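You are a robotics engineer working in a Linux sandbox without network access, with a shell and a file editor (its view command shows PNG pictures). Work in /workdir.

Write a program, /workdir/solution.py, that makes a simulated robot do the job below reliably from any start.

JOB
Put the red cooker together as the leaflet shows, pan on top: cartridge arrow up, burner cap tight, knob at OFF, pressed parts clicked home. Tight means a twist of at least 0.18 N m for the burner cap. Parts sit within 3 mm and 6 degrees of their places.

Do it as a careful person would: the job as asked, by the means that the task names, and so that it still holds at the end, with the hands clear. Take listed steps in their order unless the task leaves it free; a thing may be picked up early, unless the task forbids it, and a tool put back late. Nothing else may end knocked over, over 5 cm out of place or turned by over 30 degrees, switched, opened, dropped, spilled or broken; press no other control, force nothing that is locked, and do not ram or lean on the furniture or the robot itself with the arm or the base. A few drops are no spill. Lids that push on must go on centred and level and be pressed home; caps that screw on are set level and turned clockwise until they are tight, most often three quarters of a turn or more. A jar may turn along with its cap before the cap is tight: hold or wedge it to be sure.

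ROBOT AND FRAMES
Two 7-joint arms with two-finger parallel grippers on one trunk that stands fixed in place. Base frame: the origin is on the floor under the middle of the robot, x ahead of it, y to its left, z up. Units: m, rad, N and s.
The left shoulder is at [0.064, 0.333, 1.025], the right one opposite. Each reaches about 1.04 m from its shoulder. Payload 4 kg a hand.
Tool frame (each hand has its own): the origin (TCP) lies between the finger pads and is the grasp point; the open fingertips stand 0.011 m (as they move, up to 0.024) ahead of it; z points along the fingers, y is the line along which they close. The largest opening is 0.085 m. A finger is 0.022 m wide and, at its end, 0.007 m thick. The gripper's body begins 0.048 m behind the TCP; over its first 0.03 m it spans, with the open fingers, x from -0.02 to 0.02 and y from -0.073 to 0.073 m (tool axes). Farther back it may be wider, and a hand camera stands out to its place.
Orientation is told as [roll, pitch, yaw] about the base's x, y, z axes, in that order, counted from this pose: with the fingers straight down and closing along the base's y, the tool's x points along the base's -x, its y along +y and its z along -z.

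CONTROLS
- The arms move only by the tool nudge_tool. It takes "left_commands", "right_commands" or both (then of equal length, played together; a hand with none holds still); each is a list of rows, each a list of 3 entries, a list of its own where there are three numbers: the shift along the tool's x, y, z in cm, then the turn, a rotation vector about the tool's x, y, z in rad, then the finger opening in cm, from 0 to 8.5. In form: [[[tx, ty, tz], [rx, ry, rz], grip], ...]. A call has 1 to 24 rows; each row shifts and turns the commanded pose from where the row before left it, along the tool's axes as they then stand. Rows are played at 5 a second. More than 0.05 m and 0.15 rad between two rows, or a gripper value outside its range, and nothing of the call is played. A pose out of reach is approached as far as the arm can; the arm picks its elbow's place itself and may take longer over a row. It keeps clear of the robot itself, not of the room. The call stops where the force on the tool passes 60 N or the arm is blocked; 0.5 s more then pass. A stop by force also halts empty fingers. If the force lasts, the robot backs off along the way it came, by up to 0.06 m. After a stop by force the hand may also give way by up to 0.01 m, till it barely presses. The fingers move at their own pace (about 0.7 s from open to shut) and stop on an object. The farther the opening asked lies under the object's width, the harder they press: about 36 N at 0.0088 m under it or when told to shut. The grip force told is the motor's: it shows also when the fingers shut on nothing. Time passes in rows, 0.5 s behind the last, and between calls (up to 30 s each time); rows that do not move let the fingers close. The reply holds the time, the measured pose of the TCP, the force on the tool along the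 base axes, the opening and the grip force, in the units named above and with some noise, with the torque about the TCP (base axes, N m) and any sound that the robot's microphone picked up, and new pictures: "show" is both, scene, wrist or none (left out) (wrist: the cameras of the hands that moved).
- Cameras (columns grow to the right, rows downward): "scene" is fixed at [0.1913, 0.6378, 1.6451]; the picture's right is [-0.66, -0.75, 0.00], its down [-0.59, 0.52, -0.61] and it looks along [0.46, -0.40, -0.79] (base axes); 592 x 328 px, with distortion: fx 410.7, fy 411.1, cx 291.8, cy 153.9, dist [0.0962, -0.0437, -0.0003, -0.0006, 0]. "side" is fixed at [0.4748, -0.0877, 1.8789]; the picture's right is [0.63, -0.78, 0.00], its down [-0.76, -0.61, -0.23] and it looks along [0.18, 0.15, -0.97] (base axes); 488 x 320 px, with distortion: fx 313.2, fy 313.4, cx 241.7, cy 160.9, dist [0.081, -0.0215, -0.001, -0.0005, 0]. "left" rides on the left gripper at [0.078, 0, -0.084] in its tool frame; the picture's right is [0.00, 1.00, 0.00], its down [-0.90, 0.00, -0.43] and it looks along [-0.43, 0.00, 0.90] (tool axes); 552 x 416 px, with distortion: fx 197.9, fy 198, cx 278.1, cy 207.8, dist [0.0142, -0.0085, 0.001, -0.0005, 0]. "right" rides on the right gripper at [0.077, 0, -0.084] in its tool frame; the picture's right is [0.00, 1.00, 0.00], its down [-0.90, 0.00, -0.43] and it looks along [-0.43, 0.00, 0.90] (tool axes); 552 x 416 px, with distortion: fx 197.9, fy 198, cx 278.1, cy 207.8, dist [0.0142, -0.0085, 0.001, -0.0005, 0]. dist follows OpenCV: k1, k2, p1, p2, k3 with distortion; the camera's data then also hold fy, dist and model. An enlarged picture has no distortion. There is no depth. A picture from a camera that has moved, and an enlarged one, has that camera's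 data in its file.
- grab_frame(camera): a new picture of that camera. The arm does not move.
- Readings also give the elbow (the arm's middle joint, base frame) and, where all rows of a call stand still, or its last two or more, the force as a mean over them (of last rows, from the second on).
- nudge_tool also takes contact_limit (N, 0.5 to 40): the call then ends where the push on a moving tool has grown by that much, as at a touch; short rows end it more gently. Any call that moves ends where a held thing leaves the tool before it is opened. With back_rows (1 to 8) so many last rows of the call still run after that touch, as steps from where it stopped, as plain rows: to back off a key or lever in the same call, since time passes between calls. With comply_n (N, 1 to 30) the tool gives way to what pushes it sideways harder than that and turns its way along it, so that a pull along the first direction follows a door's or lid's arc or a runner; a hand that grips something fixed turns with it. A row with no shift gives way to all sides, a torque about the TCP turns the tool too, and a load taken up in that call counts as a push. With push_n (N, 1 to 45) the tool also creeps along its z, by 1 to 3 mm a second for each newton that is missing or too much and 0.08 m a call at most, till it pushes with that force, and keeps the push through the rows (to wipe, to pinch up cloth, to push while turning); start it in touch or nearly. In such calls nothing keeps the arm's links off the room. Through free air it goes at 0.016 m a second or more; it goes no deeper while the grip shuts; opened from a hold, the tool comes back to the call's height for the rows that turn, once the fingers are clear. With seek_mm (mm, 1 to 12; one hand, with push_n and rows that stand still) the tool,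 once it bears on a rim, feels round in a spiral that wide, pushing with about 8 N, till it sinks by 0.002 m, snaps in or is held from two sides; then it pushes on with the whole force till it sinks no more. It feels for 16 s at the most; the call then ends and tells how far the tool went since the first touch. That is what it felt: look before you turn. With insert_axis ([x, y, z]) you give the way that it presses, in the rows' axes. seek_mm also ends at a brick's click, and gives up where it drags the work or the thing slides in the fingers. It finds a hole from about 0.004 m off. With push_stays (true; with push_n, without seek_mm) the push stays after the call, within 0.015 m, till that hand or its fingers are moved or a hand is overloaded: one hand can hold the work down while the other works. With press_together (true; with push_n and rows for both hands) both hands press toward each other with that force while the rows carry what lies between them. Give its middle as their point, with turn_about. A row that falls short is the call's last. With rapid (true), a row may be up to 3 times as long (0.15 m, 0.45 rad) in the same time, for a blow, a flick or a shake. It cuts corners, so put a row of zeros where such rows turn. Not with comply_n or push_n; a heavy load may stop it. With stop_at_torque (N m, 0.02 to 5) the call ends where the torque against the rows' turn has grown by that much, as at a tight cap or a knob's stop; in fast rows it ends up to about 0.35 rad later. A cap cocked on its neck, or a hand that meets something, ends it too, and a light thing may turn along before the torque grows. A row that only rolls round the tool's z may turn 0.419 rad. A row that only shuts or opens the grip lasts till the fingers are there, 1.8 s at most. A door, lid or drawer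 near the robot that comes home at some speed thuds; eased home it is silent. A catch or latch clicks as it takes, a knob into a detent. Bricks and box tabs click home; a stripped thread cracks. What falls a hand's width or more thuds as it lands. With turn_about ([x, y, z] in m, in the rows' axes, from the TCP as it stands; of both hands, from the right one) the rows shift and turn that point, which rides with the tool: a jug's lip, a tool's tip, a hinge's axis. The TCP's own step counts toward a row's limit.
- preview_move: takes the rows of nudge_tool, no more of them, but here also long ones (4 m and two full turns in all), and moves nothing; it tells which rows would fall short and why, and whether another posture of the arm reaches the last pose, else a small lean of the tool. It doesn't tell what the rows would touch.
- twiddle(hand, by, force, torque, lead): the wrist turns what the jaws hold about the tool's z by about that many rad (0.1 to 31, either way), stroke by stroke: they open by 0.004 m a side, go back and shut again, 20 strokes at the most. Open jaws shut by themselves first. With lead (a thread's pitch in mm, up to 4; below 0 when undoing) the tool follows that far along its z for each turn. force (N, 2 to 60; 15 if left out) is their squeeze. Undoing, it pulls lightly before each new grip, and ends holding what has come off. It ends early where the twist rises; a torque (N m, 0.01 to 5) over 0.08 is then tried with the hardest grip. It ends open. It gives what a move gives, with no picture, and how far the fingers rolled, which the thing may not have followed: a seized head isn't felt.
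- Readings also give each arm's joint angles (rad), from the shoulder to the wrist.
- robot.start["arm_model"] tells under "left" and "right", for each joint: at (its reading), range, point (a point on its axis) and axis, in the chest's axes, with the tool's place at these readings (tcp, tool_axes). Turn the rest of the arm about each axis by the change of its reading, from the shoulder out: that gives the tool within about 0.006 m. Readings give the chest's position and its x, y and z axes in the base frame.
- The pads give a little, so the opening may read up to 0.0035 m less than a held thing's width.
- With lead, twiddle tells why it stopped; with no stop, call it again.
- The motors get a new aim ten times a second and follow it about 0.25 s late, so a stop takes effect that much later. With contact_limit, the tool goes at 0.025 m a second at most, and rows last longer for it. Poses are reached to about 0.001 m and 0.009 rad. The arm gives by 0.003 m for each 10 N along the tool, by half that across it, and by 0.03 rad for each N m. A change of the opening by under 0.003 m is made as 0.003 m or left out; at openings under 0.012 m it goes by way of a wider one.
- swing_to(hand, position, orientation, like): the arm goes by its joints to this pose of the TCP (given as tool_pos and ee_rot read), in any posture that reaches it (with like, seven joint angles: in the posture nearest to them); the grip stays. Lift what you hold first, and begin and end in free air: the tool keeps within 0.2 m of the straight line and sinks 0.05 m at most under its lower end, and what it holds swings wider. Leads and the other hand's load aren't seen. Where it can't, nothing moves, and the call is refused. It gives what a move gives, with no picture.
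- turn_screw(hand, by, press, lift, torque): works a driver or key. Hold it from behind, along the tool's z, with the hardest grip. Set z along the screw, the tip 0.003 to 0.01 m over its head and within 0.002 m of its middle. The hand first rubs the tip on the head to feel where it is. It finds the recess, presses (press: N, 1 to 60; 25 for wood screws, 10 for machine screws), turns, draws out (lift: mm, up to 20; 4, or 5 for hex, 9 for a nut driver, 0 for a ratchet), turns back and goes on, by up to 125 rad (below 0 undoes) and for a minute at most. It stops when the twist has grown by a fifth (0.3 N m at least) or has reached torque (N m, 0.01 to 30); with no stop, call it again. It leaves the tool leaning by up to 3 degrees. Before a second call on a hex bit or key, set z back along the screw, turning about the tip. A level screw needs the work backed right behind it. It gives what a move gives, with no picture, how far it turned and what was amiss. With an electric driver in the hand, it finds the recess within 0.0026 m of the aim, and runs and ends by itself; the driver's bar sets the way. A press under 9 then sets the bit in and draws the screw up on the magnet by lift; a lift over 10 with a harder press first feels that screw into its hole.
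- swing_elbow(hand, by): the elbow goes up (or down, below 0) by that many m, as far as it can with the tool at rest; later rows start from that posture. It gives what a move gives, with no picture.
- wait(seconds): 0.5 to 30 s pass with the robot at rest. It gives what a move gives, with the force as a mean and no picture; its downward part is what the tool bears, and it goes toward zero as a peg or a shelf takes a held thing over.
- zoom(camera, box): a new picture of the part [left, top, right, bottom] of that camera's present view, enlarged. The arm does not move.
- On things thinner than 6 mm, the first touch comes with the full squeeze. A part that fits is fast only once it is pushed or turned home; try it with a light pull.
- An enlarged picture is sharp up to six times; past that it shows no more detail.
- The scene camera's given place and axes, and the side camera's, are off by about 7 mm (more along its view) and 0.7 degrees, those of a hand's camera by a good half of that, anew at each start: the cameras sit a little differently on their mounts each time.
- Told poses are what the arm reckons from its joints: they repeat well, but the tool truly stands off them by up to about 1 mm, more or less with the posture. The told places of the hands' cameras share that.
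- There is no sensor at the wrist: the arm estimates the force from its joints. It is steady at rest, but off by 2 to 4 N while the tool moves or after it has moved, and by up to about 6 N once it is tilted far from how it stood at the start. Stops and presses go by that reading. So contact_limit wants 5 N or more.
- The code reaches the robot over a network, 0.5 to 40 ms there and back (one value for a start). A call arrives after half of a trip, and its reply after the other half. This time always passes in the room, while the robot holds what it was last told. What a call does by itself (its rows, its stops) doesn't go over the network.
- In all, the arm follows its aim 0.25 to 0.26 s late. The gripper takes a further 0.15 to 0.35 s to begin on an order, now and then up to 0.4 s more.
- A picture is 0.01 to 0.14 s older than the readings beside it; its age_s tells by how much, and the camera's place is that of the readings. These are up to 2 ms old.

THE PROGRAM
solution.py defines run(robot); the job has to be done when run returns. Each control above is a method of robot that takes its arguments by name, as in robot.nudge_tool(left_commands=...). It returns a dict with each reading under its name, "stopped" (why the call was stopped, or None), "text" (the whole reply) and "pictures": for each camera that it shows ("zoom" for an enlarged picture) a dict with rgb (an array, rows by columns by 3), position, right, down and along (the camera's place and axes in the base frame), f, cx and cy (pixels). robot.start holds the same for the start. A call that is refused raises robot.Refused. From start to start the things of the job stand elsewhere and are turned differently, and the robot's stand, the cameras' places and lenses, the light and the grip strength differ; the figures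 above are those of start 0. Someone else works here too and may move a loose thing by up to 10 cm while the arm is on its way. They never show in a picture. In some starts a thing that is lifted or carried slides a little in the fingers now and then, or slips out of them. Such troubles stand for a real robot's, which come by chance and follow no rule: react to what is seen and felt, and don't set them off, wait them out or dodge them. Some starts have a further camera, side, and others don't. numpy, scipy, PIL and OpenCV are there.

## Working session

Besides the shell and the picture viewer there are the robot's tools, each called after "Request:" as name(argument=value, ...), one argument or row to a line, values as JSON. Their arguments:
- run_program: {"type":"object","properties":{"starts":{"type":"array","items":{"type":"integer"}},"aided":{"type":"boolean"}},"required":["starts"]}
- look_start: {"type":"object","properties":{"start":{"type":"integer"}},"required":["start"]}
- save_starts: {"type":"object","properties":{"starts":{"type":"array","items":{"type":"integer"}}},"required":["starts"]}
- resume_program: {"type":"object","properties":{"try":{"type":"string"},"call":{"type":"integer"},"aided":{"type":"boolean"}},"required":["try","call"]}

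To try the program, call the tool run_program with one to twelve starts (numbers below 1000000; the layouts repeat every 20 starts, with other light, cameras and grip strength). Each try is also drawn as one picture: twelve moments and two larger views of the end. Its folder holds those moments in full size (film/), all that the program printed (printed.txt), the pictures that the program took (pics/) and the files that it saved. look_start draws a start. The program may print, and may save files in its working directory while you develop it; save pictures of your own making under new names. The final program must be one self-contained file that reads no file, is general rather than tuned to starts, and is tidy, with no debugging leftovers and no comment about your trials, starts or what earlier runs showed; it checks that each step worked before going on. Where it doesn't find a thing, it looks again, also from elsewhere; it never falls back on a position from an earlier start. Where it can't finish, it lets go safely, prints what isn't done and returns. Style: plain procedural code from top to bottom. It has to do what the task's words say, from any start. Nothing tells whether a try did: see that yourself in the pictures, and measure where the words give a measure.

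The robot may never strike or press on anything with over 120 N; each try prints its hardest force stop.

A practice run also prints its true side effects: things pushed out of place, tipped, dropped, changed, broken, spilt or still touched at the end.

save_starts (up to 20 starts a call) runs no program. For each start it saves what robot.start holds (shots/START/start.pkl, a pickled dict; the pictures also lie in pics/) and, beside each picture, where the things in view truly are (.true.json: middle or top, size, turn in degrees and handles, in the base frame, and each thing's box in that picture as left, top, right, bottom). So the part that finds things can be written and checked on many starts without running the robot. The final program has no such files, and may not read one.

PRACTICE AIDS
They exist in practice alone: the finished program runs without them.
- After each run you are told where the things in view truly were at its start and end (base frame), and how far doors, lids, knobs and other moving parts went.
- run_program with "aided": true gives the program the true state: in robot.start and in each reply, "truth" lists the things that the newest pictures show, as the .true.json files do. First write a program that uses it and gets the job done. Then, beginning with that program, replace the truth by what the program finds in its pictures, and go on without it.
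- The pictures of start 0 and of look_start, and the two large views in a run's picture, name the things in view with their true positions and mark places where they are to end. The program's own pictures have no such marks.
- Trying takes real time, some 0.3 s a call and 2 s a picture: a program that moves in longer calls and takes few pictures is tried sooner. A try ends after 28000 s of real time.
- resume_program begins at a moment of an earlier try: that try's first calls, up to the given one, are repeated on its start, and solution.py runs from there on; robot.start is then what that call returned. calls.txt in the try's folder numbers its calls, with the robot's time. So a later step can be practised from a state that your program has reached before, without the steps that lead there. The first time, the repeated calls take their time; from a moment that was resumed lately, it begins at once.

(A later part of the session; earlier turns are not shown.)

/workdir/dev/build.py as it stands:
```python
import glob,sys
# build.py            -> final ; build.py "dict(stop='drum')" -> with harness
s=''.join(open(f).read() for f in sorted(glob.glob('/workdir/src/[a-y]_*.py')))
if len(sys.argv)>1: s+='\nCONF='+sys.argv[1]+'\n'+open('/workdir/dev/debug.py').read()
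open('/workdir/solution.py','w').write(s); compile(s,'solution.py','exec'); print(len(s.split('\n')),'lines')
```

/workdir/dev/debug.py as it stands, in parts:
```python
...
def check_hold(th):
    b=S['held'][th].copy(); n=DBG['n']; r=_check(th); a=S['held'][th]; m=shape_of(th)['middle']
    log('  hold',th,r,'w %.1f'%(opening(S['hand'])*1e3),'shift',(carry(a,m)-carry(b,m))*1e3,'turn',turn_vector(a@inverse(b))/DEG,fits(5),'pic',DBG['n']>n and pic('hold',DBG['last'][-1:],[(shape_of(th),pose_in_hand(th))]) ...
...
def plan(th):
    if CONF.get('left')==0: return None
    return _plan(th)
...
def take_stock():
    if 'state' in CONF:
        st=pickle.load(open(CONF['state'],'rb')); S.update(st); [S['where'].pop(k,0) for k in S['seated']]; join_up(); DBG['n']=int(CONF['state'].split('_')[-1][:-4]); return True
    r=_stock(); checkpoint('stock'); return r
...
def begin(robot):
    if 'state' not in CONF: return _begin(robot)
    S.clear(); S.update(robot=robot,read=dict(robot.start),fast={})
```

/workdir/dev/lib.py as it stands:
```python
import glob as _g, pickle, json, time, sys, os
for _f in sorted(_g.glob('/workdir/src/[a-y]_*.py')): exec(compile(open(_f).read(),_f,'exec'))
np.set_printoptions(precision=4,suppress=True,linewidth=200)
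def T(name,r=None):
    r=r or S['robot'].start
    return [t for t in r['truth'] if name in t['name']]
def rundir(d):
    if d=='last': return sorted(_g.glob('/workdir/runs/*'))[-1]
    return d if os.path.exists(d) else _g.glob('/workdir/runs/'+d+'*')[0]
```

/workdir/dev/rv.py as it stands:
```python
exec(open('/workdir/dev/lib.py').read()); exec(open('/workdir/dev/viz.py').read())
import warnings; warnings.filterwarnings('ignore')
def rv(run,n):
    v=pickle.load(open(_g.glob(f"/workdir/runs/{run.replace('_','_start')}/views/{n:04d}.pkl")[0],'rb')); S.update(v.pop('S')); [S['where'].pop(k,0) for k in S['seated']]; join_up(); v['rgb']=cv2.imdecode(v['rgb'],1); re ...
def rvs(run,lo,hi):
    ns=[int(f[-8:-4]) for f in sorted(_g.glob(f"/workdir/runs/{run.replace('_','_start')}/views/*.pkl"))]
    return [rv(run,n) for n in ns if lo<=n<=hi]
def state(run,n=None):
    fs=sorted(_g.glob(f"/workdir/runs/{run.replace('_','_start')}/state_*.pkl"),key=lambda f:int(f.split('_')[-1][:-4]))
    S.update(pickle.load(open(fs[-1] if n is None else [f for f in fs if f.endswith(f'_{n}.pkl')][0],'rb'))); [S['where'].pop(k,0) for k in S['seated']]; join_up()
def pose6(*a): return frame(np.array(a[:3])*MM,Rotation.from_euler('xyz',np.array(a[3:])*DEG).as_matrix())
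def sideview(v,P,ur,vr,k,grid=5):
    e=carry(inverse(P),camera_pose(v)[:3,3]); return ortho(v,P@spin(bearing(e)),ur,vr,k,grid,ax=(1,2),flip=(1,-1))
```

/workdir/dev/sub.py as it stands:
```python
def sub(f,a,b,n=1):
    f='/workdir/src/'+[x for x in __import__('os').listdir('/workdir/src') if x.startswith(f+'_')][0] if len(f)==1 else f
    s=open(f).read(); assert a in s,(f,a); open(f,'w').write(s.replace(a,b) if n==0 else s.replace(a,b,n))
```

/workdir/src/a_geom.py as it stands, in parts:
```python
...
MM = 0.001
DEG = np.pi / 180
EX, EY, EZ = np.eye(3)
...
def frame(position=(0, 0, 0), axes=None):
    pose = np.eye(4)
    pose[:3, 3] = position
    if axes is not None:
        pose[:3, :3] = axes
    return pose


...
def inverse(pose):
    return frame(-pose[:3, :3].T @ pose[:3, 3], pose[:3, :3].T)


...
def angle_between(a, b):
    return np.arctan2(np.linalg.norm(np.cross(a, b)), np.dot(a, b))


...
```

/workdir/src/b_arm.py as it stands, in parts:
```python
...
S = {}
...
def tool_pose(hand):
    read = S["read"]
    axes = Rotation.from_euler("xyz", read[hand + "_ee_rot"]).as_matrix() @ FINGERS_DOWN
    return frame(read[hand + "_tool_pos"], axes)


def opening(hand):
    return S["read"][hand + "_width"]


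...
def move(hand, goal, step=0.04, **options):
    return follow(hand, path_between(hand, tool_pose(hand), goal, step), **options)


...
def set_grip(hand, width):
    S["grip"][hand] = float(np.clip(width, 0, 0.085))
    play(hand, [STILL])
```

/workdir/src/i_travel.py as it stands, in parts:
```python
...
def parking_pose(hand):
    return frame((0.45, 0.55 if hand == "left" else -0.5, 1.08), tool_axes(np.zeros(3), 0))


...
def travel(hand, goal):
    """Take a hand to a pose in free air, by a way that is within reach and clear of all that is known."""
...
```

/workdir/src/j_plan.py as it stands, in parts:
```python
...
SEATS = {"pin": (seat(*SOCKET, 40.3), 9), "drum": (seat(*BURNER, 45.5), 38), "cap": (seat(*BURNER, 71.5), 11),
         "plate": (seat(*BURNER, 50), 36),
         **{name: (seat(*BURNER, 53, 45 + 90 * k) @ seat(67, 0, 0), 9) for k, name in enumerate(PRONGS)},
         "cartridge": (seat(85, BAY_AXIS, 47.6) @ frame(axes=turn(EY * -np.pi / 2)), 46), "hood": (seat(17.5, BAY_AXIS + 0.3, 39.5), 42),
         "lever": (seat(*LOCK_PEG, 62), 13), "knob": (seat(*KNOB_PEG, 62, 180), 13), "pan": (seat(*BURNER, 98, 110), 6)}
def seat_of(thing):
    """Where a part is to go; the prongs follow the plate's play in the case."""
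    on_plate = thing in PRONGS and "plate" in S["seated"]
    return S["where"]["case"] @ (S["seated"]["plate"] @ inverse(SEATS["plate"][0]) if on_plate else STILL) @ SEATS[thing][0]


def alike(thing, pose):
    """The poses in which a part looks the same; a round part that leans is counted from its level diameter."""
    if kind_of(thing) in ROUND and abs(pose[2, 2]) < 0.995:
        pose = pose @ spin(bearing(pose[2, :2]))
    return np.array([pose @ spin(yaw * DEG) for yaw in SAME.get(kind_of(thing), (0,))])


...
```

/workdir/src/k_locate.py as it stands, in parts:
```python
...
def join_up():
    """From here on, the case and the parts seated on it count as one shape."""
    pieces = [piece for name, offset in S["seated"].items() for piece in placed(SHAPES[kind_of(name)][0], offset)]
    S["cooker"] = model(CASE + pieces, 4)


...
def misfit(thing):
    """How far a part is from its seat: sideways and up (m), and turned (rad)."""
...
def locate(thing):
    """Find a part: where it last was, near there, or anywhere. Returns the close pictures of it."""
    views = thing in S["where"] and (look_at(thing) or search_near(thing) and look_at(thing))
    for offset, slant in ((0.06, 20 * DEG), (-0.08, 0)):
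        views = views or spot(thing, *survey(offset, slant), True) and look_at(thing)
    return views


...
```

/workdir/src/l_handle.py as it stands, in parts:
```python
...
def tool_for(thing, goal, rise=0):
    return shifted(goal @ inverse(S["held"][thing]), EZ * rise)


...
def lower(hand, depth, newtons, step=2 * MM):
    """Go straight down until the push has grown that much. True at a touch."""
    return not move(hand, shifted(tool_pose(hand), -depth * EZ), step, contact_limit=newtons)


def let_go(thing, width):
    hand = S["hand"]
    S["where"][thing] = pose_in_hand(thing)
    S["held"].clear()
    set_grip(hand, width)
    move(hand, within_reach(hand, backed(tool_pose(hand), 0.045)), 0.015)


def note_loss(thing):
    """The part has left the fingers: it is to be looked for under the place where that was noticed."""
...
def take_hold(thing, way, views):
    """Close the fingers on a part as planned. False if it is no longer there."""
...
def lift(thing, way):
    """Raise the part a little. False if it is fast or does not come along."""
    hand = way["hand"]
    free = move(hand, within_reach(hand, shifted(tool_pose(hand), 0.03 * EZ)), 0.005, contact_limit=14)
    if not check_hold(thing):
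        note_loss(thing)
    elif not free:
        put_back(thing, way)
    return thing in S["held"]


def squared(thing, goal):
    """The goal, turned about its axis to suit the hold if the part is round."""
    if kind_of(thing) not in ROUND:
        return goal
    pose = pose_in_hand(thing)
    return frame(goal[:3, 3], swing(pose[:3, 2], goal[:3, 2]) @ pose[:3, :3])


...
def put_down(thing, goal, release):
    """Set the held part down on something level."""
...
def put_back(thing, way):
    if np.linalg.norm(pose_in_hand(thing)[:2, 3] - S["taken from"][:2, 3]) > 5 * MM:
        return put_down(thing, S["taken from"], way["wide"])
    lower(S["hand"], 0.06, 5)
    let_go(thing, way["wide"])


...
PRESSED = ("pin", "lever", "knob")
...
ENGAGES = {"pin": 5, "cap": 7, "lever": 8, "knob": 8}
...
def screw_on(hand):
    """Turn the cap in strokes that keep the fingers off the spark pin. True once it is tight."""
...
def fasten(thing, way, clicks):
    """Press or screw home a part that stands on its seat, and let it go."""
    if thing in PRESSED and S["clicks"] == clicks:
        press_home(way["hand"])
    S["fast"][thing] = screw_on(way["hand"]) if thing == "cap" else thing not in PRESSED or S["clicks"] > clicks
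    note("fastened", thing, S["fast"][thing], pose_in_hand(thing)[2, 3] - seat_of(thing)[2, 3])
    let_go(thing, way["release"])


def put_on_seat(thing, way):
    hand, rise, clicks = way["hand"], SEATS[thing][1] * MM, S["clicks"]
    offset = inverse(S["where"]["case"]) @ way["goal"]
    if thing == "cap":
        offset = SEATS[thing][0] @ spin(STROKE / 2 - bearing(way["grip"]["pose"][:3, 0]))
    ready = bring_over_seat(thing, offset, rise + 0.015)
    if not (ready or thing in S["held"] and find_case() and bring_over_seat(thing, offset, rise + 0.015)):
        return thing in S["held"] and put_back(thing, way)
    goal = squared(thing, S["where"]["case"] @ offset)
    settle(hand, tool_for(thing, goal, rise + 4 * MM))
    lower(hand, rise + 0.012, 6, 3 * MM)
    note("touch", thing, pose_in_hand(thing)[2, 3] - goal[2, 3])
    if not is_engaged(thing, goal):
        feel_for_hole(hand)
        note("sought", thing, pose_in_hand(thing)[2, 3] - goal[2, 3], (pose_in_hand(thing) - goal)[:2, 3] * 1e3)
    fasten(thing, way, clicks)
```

```bash
cd /workdir && ls runs | tail -15 && ls v start0/pics && cat dev/all.txt | head -40 && cat dev/world.py dev/stock.py dev/lg
```

```text
018_start11
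019_start11
020_start11
021_start11
022_start11
023_start100
023_start101
023_start102
023_start104
023_start106
023_start109
023_start111
023_start114
023_start116
023_start118
start0/pics:
000_left.json
000_left.png
000_right.json
000_right.png
000_scene.json
000_scene.png
000_side.json
000_side.png

v:
a.jpg
b.jpg
b.png
m_left0.jpg
m_left1.jpg
m_right0.jpg
m_right1.jpg
m_scene0.jpg
m_scene1.jpg
m_side0.jpg
m_side1.jpg
--- 0 {'scene': ((328, 592), 410.7, [0.19, 0.64, 1.65]), 'right': ((416, 552), 197.9, [0.37, -0.11, 1.13]), 'left': ((416, 552), 197.9, [0.36, 0.33, 1.2]), 'side': ((320, 488), 313.2, [0.47, -0.09, 1.88])} [0.0, -0.0, 1.0247]
    burner cap [0.585, 0.455, 0.76] [0.056, 0.056, 0.016] -91.0 0 [0.752, 0.768] 
    burner drum [0.609, 0.588, 0.762] [0.052, 0.052, 0.026] -18.0 24 [0.737, 0.787] 
    cartridge hood [0.779, -0.125, 0.783] [0.102, 0.145, 0.063] -97.0 0 [0.752, 0.815] 
    cooker board [0.69, 0.118, 0.763] [0.92, 0.33, 0.046] -91.0 0 [0.74, 0.786] 
    lever grip [0.493, 0.235, 0.749] [0.018, 0.018, 0.024] -134.0 90 [0.736, 0.761] 
    little custard pan [0.716, -0.272, 0.801] [0.228, 0.12, 0.099] 179.0 0 [0.752, 0.851] [[0.644, -0.271, 0.832]]
    pan prong [0.688, 0.324, 0.777] [0.066, 0.004, 0.05] -91.0 0 [0.752, 0.802] 
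    pan prong [0.733, 0.323, 0.777] [0.066, 0.004, 0.05] -91.0 0 [0.752, 0.802] 
    pan prong [0.778, 0.323, 0.777] [0.066, 0.004, 0.05] -91.0 0 [0.752, 0.802] 
    pan prong [0.823, 0.322, 0.777] [0.066, 0.004, 0.05] -91.0 0 [0.752, 0.802] 
    pointer knob [0.569, 0.38, 0.766] [0.032, 0.032, 0.028] -41.0 0 [0.752, 0.78] 
    red cooker case [0.69, 0.113, 0.794] [0.3, 0.204, 0.083] -91.0 0 [0.752, 0.835] 
    short orange cartridge [0.601, -0.143, 0.786] [0.065, 0.065, 0.135] 179.0 90 [0.753, 0.82] 
    spark pin [0.533, 0.073, 0.758] [0.012, 0.012, 0.04] -138.0 90 [0.752, 0.764] 
    square drip plate [0.792, 0.514, 0.759] [0.186, 0.186, 0.015] 5.0 0 [0.752, 0.767] 
--- 1 {'scene': ((328, 592), 387.6, [0.38, -0.85, 1.47]), 'right': ((416, 552), 197.9, [0.38, -0.07, 1.18]), 'left': ((416, 552), 197.9, [0.43, 0.37, 1.13]), 'side': ((320, 488), 379.5, [0.39, 0.07, 1.98])} [-0.0001, -0.0001, 1.0248]
    burner cap [0.575, 0.415, 0.76] [0.056, 0.056, 0.016] -90.0 0 [0.752, 0.768] 
    burner drum [0.566, 0.539, 0.765] [0.052, 0.052, 0.026] 87.0 0 [0.752, 0.778] 
    cartridge hood [0.76, -0.165, 0.783] [0.102, 0.145, 0.063] 90.0 0 [0.752, 0.815] 
    cooker board [0.685, 0.08, 0.763] [0.92, 0.33, 0.046] -90.0 0 [0.74, 0.786] 
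    lever grip [0.585, 0.267, 0.761] [0.018, 0.018, 0.024] -33.0 87 [0.749, 0.773] 
    little custard pan [0.734, -0.424, 0.78] [0.228, 0.12, 0.099] -161.0 37 [0.664, 0.897] [[0.666, -0.457, 0.766]]
    pan prong [0.68, 0.286, 0.777] [0.066, 0.004, 0.05] -90.0 0 [0.752, 0.802] 
    pan prong [0.725, 0.286, 0.777] [0.066, 0.004, 0.05] -90.0 0 [0.752, 0.802] 
    pan prong [0.77, 0.286, 0.777] [0.066, 0.004, 0.05] -90.0 0 [0.752, 0.802] 
    pan prong [0.815, 0.286, 0.777] [0.066, 0.004, 0.05] -90.0 0 [0.752, 0.802] 
    pointer knob [0.492, 0.346, 0.756] [0.032, 0.032, 0.028] 83.0 90 [0.738, 0.773] 
    red cooker case [0.685, 0.075, 0.794] [0.3, 0.204, 0.083] -90.0 0 [0.752, 0.835] 
    short orange cartridge [0.599, -0.183, 0.786] [0.065, 0.065, 0.135] 180.0 90 [0.753, 0.82] 
    spark pin [0.503, 0.008, 0.749] [0.012, 0.012, 0.04] -169.0 79 [0.739, 0.76] 
    square drip plate [0.749, 0.5, 0.759] [0.186, 0.186, 0.015] -17.0 0 [0.752, 0.767] 
--- 2 {'scene': ((328, 592), 357.1, [0.26, 0.8, 1.46]), 'right': ((416, 552), 197.9, [0.38, -0.06, 1.1]), 'left': ((416, 552), 197.9, [0.33, 0.22, 1.17]), 'side': ((320, 488), 332.8, [0.42, 0.29, 1.89])} [0.0002, -0.0, 1.0249]
    burner cap [0.53, 0.452, 0.759] [0.056, 0.056, 0.016] 41.0 26 [0.735, 0.784] 
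    burner drum [0.614, 0.536, 0.765] [0.052, 0.052, 0.026] -172.0 0 [0.752, 0.778] 
    cartridge hood [0.768, -0.157, 0.783] [0.102, 0.145, 0.063] 90.0 0 [0.752, 0.815] 
    cooker board [0.695, 0.089, 0.763] [0.92, 0.33, 0.046] -90.0 0 [0.74, 0.786] 
    lever grip [0.522, 0.184, 0.752] [0.018, 0.018, 0.024] 89.0 0 [0.74, 0.764] 
    little custard pan [0.726, -0.406, 0.781] [0.228, 0.12, 0.099] -5.0 40 [0.66, 0.902] [[0.799, -0.424, 0.766]]
    pan prong [0.692, 0.295, 0.777] [0.066, 0.004, 0.05] -90.0 0 [0.752, 0.802] 
# offline worlds from the truth table, for the planner
exec(open('/workdir/dev/lib.py').read())
import re,ast,types
LAY={}
for l in open('/workdir/dev/all.txt'):
    if l.startswith('---'): cur=int(l.split()[1]); LAY[cur]=[]; continue
    m=re.match(r'\s*(.*?) (\[.*?\]) (\[.*?\]) (\S+) (\S+)',l)
    if m: LAY[cur].append((m[1],np.array(ast.literal_eval(m[2])),float(m[4]),int(m[5])))
NM={'red cooker case':'case','cooker board':'board','square drip plate':'plate','cartridge hood':'hood','short orange cartridge':'cartridge','little custard pan':'pan','burner drum':'drum','burner cap':'cap','pointer knob':'knob','lever grip':'lever','spark pin':'pin'}
def world(k):
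    st=pickle.load(open(f'/workdir/shots/{k}/start.pkl','rb'))
    begin(types.SimpleNamespace(start=st)); W=S['where']
    for n,c,yaw,tilt in LAY[k]:
        if 'case' in n: W['board']=frame([c[0],c[1]+0.005,0.752])@spin((yaw+90)*DEG)
    for n,c,yaw,tilt in LAY[k]:
        if n not in NM: continue
        th=NM[n]; sh=MODELS[th]
        if th in('case','board'): W[th]=frame([*c[:2],0.752])@spin((yaw+90)*DEG); continue
        if th in('pin','lever','cartridge') or (th=='knob' and tilt>60): R=turn(EZ*yaw*DEG)@turn(EX*-tilt*DEG)@turn(EZ*(-np.pi/2 if th=='cartridge' else 0.5))
        elif th=='hood': R=turn(EZ*(yaw+90)*DEG)
        elif th=='pan': R=turn(EX*tilt*DEG)@turn(EZ*yaw*DEG)
        elif th=='drum': R=turn(EX*-tilt*DEG)
        else: R=turn(EY*-tilt*DEG)@turn(EZ*yaw*DEG)
        W[th]=frame(c-R@sh['middle'],R)
        pts=carry(W[th],cloud(sh)); W[th][2,3]-=min((pts[:,2]-ground(pts)).min(),0) if 'board' in W else 0
    W['fixtures']=W['board']
    for n,(x,y) in zip(PRONGS,RACK): W[n]=W['board']@frame([x*MM,y*MM,0])@spin(-np.pi/2)
ONLY=os.environ.get('ONLY')
ORDER=['pin','drum','cap','plate',*PRONGS,'cartridge','hood','lever','knob','pan']
if __name__=='__main__':
  for k in map(int,sys.argv[1:]):
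    world(k); out=[]
    for th in ORDER:
        o=th+':'
        if th not in S['where']: continue
        if ONLY and th not in ONLY: S['where'][th]=seat_of(th); continue
        for n in range(4):
            t0=time.time(); p=plan(th)
            if p is None: o+=f'NONE({time.time()-t0:.0f}s)'; break
            o+=f"{p['hand'][0]}{'E' if abs(p['grip']['pose'][2,1])>.9 else ''}{angle_between(p['grip']['pose'][:3,2],-EZ)/DEG:.0f}"+(f"c{p['cost']:.0f}" if p['cost']>3 else '')+(f"({time.time()-t0:.0f}s)" if time.time()-t0>2 else '')+('' if p['seats'] else '>')
            S['where'][th]=p['goal']; S['hand']=p['hand']
            if p['seats']: break
        S['where'][th]=seat_of(th); out.append(o.replace('prong ','p'))
    print(k,' '.join(out),flush=True)
# offline replay of the survey: stock.py run...
__name__='x'
exec(open('/workdir/dev/rv.py').read()); exec(open('/workdir/dev/world.py').read().split('\n',2)[2])
def load(run):
    d=_g.glob('/workdir/runs/'+run.replace('_','_start'))[0]; n=min(int(f.split('_')[-1][:-4]) for f in _g.glob(d+'/state_*'))
    vs=rvs(run,0,n); state(run,n); W=S['where']; S['where']={k:W[k] for k in('board','fixtures','case',*PRONGS)}
    return vs[:4],vs[4:24:4],[v for i,v in enumerate(vs[4:24]) if i%4],vs[24:]
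def truth(run): return {NM[n]:(c,yaw,t) for n,c,yaw,t in LAY[int(run.split('_')[1])%20] if n in NM}
if sys.argv[0].endswith('stock.py'):
  for run in sys.argv[1:]:
    pads,wides,tiles,cv=load(run); T_=truth(run); o=f"{run} case {((S['where']['case'][:2,3]-T_['case'][0][:2])*1e3).round(1)}"
    for th in ("plate","hood","cartridge","pan","drum","cap","knob","lever","pin"):
        if ONLY and th not in ONLY:
            if th in('plate','hood','cartridge'): spot(th,wides,tiles)
            continue
        t0=time.time(); R=[]; f0=spot_in
        def spot_in(*a): R.append(f0(*a)); return R[-1]
        spot(th,wides,tiles); spot_in=f0; P,sc=R[-1]
        e=999 if P is None else np.linalg.norm(carry(P,shape_of(th)['middle'])-T_[th][0])*1e3
        o+=f" {th[:4]} {sc:.2f}"+(f" ERR{e:.0f}" if e>(14 if th=='pan' else 5) else '')+(f" {time.time()-t0:.0f}s" if time.time()-t0>4 else '')
    print(o,flush=True)
  print(__import__('resource').getrusage(0).ru_maxrss/1e3)
#!/bin/bash
# lg run_start [from] [to]
d=$(ls -d /workdir/runs/${1/_/_start}); awk -v a=${2:-0} -v b=${3:-99999} '$1+0>=a && $1+0<=b || $1+0==0' $d/log.txt | grep -v "contact_limit': 8} F.*| $" | sed "s/nudge_tool //; s/'contact_limit': /cl/; s/stopped in row/row/; s/  */ /g" | cut -c1-${W:-210}
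```

View /workdir/start0/pics/000_scene.png

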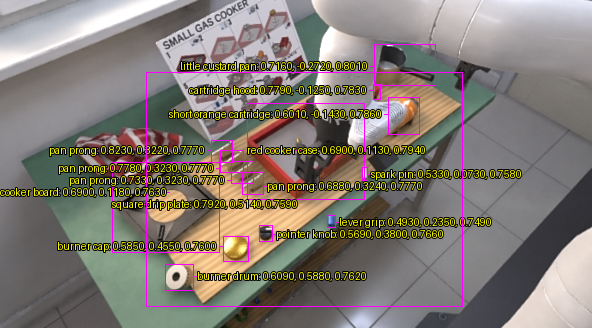

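```bash
cd /workdir && cat dev/sub.py && cat > src/y_run.py <<'EOF'


# ---------------------------------------------------------------- the job

LOOSE = ("plate", "cartridge", "hood", "pan")
ATTEMPTS = 10


def is_home(thing):
    sideways, up, turned_by = misfit(thing)
    fast = thing not in ENGAGES or S["fast"].get(thing)
    return bool(fast) and sideways < 2.5 * MM and abs(up) < 3.5 * MM and turned_by < 5 * DEG


def stands_on_seat(thing):
    """Whether a part that has to be pressed or screwed home is in position for that."""
    sideways, up, _ = misfit(thing)
    upright = angle_between(S["where"][thing][:3, 2], EZ) < 5 * DEG
    return upright and sideways < 2.5 * MM and abs(up) < ENGAGES.get(thing, 0) * MM


def add_to_cooker(thing):
    pose = min(alike(thing, S["where"].pop(thing)), key=lambda pose: np.linalg.norm(pose - seat_of(thing)))
    S["seated"][thing] = inverse(S["where"]["case"]) @ (pose if thing in LOOSE else seat_of(thing))
    join_up()


def assemble(thing):
    """Work on one part until the pictures show it in its place. False if that does not come about."""
    tried_in_place = False
    for _ in range(ATTEMPTS):
        set_grip(S["hand"], 0.085)
        views = locate(thing)
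        if not views:
            return False
        if is_home(thing):
            add_to_cooker(thing)
            return True
        way = plan(thing)
        if way is None:
            return False
        tried_in_place = way["seats"] and stands_on_seat(thing) and not tried_in_place
        if not take_hold(thing, way, views):
            continue
        if tried_in_place:
            fasten_in_place(thing, way)
        elif lift(thing, way):
            if way["seats"]:
                put_on_seat(thing, way)
            else:
                put_down(thing, way["goal"], way["release"])
    return False


def run(robot):
    begin(robot)
    try:
        if take_stock():
            for thing in SEATS:
                if not assemble(thing):
                    break
    except robot.Refused as refusal:
        print("A call was refused:", refusal)
    for thing in list(S["held"]):
        lower(S["hand"], 0.25, 5)
        let_go(thing, opening(S["hand"]) + 0.012)
    travel(S["hand"], parking_pose(S["hand"]))
    missing = [thing for thing in SEATS if thing not in S["seated"]]
    print("Not done: " + ", ".join(missing) if missing else "The cooker is put together.")
EOF
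python3 - <<'EOF'
exec(open('dev/sub.py').read())
sub('l','''def put_on_seat(thing, way):''','''def fasten_in_place(thing, way):
    """Turn a part that stands on its seat the right way and press or screw it home."""
    clicks, tool = S["clicks"], tool_for(thing, squared(thing, way["goal"]))
    if thing == "knob":
        move(way["hand"], frame(np.r_[tool[:2, 3], tool_pose(way["hand"])[2, 3]], tool[:3, :3]), stop_at_torque=0.5)
    fasten(thing, way, clicks)


def put_on_seat(thing, way):''')
sub('l','''    S["fast"][thing] = screw_on(way["hand"]) if thing == "cap" else thing not in PRESSED or S["clicks"] > clicks
''','''    S["fast"][thing] = screw_on(way["hand"]) if thing == "cap" else S["clicks"] > clicks or S["fast"].get(thing)
''')
sub('l','''    if not check_hold(thing):
        note_loss(thing)
    elif not free:
        put_back(thing, way)
''','''    S["fast"][thing] = S["fast"].get(thing) and not free
    if not check_hold(thing):
        note_loss(thing)
    elif not free:
        put_back(thing, way)
''')
EOF
python3 dev/build.py "dict()"; free -m; nproc
```

```text
def sub(f,a,b,n=1):
    f='/workdir/src/'+[x for x in __import__('os').listdir('/workdir/src') if x.startswith(f+'_')][0] if len(f)==1 else f
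    s=open(f).read(); assert a in s,(f,a); open(f,'w').write(s.replace(a,b) if n==0 else s.replace(a,b,n))
1801 lines
               total        used        free      shared  buff/cache   available
Mem:            3984         357        3507          13         341        3627
Swap:              0           0           0
2
```

Request:
run_program(
  starts=[201,202,206,209],
)

```text
start 201: the program ran to its end; ended at 833 s after 474 calls; force stops 0; side effects: none; picture: runs/024_start201/film.png
truly, at the start (base frame, m): red cooker case middle [0.685, 0.075, 0.794], turned -90.0 degrees; burner drum middle [0.566, 0.539, 0.765], turned 87.0 degrees; square drip plate middle [0.749, 0.5, 0.759], turned -17.0 degrees; pan prong middle [0.815, 0.286, 0.777], turned -90.0 degrees; pan prong middle [0.77, 0.286, 0.777], turned -90.0 degrees; pan prong middle [0.725, 0.286, 0.777], turned -90.0 degrees; pan prong middle [0.68, 0.286, 0.777], turned -90.0 degrees; short orange cartridge middle [0.599, -0.183, 0.786], turned 180.0 degrees; cartridge hood middle [0.76, -0.165, 0.783], turned 90.0 degrees; little custard pan middle [0.734, -0.424, 0.78], turned -161.0 degrees; spark pin middle [0.503, 0.008, 0.749], turned -169.0 degrees; burner cap middle [0.575, 0.415, 0.76], turned -90.0 degrees; pointer knob middle [0.492, 0.346, 0.756], turned 83.0 degrees; lever grip middle [0.585, 0.267, 0.761], turned -33.0 degrees; cooker board middle [0.685, 0.08, 0.763], turned -90.0 degrees
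truly, at the end (base frame, m): red cooker case middle [0.684, 0.076, 0.794], turned -90.0 degrees; burner drum middle [0.684, 0.13, 0.811], turned 18.0 degrees; square drip plate middle [0.684, 0.13, 0.809], turned 1.0 degrees; pan prong middle [0.812, 0.286, 0.777], turned -90.0 degrees; pan prong middle [0.638, 0.082, 0.83], turned -134.0 degrees; pan prong middle [0.636, 0.176, 0.83], turned 136.0 degrees; pan prong middle [0.731, 0.178, 0.83], turned 45.0 degrees; short orange cartridge middle [0.599, -0.182, 0.786], turned -180.0 degrees; cartridge hood middle [0.76, -0.165, 0.783], turned 90.0 degrees; little custard pan middle [0.734, -0.424, 0.78], turned -160.0 degrees; spark pin middle [0.647, 0.13, 0.812], turned 170.0 degrees; burner cap middle [0.683, 0.131, 0.832], turned -38.0 degrees; pointer knob middle [0.492, 0.346, 0.756], turned 83.0 degrees; lever grip middle [0.584, 0.267, 0.761], turned -33.0 degrees
Not done: prong 4, cartridge, hood, lever, knob, pan

start 202: the program ran to its end; ended at 932 s after 533 calls; force stops 0; side effects: none; picture: runs/024_start202/film.png
truly, at the start (base frame, m): red cooker case middle [0.695, 0.084, 0.794], turned -90.0 degrees; burner drum middle [0.614, 0.536, 0.765], turned -172.0 degrees; square drip plate middle [0.758, 0.449, 0.759], turned -90.0 degrees; pan prong middle [0.827, 0.294, 0.777], turned -90.0 degrees; pan prong middle [0.782, 0.294, 0.777], turned -90.0 degrees; pan prong middle [0.737, 0.295, 0.777], turned -90.0 degrees; pan prong middle [0.692, 0.295, 0.777], turned -90.0 degrees; short orange cartridge middle [0.608, -0.173, 0.786], turned 180.0 degrees; cartridge hood middle [0.768, -0.157, 0.783], turned 90.0 degrees; little custard pan middle [0.726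, -0.406, 0.781], turned -5.0 degrees; spark pin middle [0.516, 0.235, 0.75], turned -113.0 degrees; burner cap middle [0.53, 0.452, 0.759], turned 41.0 degrees; pointer knob middle [0.535, 0.333, 0.766], turned -79.0 degrees; lever grip middle [0.522, 0.184, 0.752], turned 89.0 degrees
truly, at the end (base frame, m): red cooker case middle [0.691, 0.085, 0.794], turned -90.0 degrees; burner drum middle [0.692, 0.14, 0.811], turned -176.0 degrees; square drip plate middle [0.692, 0.141, 0.809], turned -90.0 degrees; pan prong middle [0.82, 0.296, 0.777], turned -90.0 degrees; pan prong middle [0.645, 0.093, 0.83], turned -135.0 degrees; pan prong middle [0.645, 0.188, 0.83], turned 135.0 degrees; pan prong middle [0.739, 0.189, 0.83], turned 45.0 degrees; short orange cartridge middle [0.606, -0.172, 0.786], turned 180.0 degrees; cartridge hood middle [0.767, -0.155, 0.783], turned 90.0 degrees; little custard pan middle [0.726, -0.405, 0.781], turned -5.0 degrees; spark pin middle [0.654, 0.14, 0.812], turned -109.0 degrees; burner cap middle [0.691, 0.14, 0.832], turned 113.0 degrees; pointer knob middle [0.53, 0.333, 0.766], turned -78.0 degrees; lever grip middle [0.518, 0.184, 0.752], turned 89.0 degrees
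Not done: prong 4, cartridge, hood, lever, knob, pan

start 206: the program ran to its end; ended at 115 s after 53 calls; force stops 0; side effects: none; picture: runs/024_start206/film.png
truly, at the start (base frame, m): red cooker case middle [0.691, 0.08, 0.794], turned -91.0 degrees; burner drum middle [0.521, 0.566, 0.759], turned 30.0 degrees; square drip plate middle [0.771, 0.514, 0.759], turned -158.0 degrees; pan prong middle [0.823, 0.29, 0.777], turned -91.0 degrees; pan prong middle [0.778, 0.29, 0.777], turned -91.0 degrees; pan prong middle [0.733, 0.291, 0.777], turned -91.0 degrees; pan prong middle [0.688, 0.291, 0.777], turned -91.0 degrees; short orange cartridge middle [0.603, -0.177, 0.786], turned 179.0 degrees; cartridge hood middle [0.764, -0.161, 0.783], turned 89.0 degrees; little custard pan middle [0.756, -0.374, 0.801], turned -73.0 degrees; spark pin middle [0.846, 0.268, 0.758], turned 144.0 degrees; burner cap middle [0.584, 0.421, 0.76], turned -91.0 degrees; pointer knob middle [0.512, 0.235, 0.76], turned -148.0 degrees; lever grip middle [0.516, 0.081, 0.749], turned -91.0 degrees
truly, at the end (base frame, m): red cooker case middle [0.691, 0.08, 0.794], turned -91.0 degrees; burner drum middle [0.521, 0.566, 0.759], turned 30.0 degrees; square drip plate middle [0.771, 0.514, 0.759], turned -158.0 degrees; pan prong middle [0.823, 0.29, 0.777], turned -91.0 degrees; pan prong middle [0.778, 0.29, 0.777], turned -91.0 degrees; pan prong middle [0.733, 0.291, 0.777], turned -91.0 degrees; pan prong middle [0.688, 0.291, 0.777], turned -91.0 degrees; short orange cartridge middle [0.603, -0.177, 0.786], turned 179.0 degrees; cartridge hood middle [0.764, -0.161, 0.783], turned 89.0 degrees; little custard pan middle [0.756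, -0.374, 0.801], turned -73.0 degrees; spark pin middle [0.846, 0.268, 0.758], turned 144.0 degrees; burner cap middle [0.584, 0.421, 0.76], turned -91.0 degrees; pointer knob middle [0.512, 0.235, 0.76], turned -148.0 degrees; lever grip middle [0.516, 0.081, 0.749], turned -91.0 degrees
Not done: pin, drum, cap, plate, prong 1, prong 2, prong 3, prong 4, cartridge, hood, lever, knob, pan

start 209: the program ran to its end; ended at 126 s after 53 calls; force stops 0; side effects: none; picture: runs/024_start209/film.png
truly, at the start (base frame, m): red cooker case middle [0.677, 0.125, 0.794], turned -89.0 degrees; burner drum middle [0.554, 0.6, 0.761], turned 3.0 degrees; square drip plate middle [0.733, 0.491, 0.759], turned -89.0 degrees; pan prong middle [0.804, 0.338, 0.777], turned -89.0 degrees; pan prong middle [0.759, 0.337, 0.777], turned -89.0 degrees; pan prong middle [0.714, 0.336, 0.777], turned -89.0 degrees; pan prong middle [0.669, 0.336, 0.777], turned -89.0 degrees; short orange cartridge middle [0.595, -0.134, 0.786], turned -179.0 degrees; cartridge hood middle [0.755, -0.114, 0.783], turned 91.0 degrees; little custard pan middle [0.766, -0.315, 0.801], turned -158.0 degrees; spark pin middle [0.69, 0.337, 0.758], turned 151.0 degrees; burner cap middle [0.511, 0.458, 0.76], turned -105.0 degrees; pointer knob middle [0.581, 0.392, 0.766], turned 47.0 degrees; lever grip middle [0.558, 0.338, 0.761], turned 71.0 degrees
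truly, at the end (base frame, m): red cooker case middle [0.677, 0.125, 0.794], turned -89.0 degrees; burner drum middle [0.554, 0.6, 0.761], turned 3.0 degrees; square drip plate middle [0.733, 0.491, 0.759], turned -89.0 degrees; pan prong middle [0.804, 0.338, 0.777], turned -89.0 degrees; pan prong middle [0.759, 0.337, 0.777], turned -89.0 degrees; pan prong middle [0.714, 0.336, 0.777], turned -89.0 degrees; pan prong middle [0.669, 0.336, 0.777], turned -89.0 degrees; short orange cartridge middle [0.595, -0.134, 0.786], turned -179.0 degrees; cartridge hood middle [0.755, -0.114, 0.783], turned 91.0 degrees; little custard pan middle [0.766, -0.315, 0.801], turned -158.0 degrees; spark pin middle [0.69, 0.337, 0.758], turned 151.0 degrees; burner cap middle [0.511, 0.458, 0.76], turned -105.0 degrees; pointer knob middle [0.581, 0.392, 0.766], turned 47.0 degrees; lever grip middle [0.558, 0.338, 0.761], turned 71.0 degrees
Not done: pin, drum, cap, plate, prong 1, prong 2, prong 3, prong 4, cartridge, hood, lever, knob, pan
```

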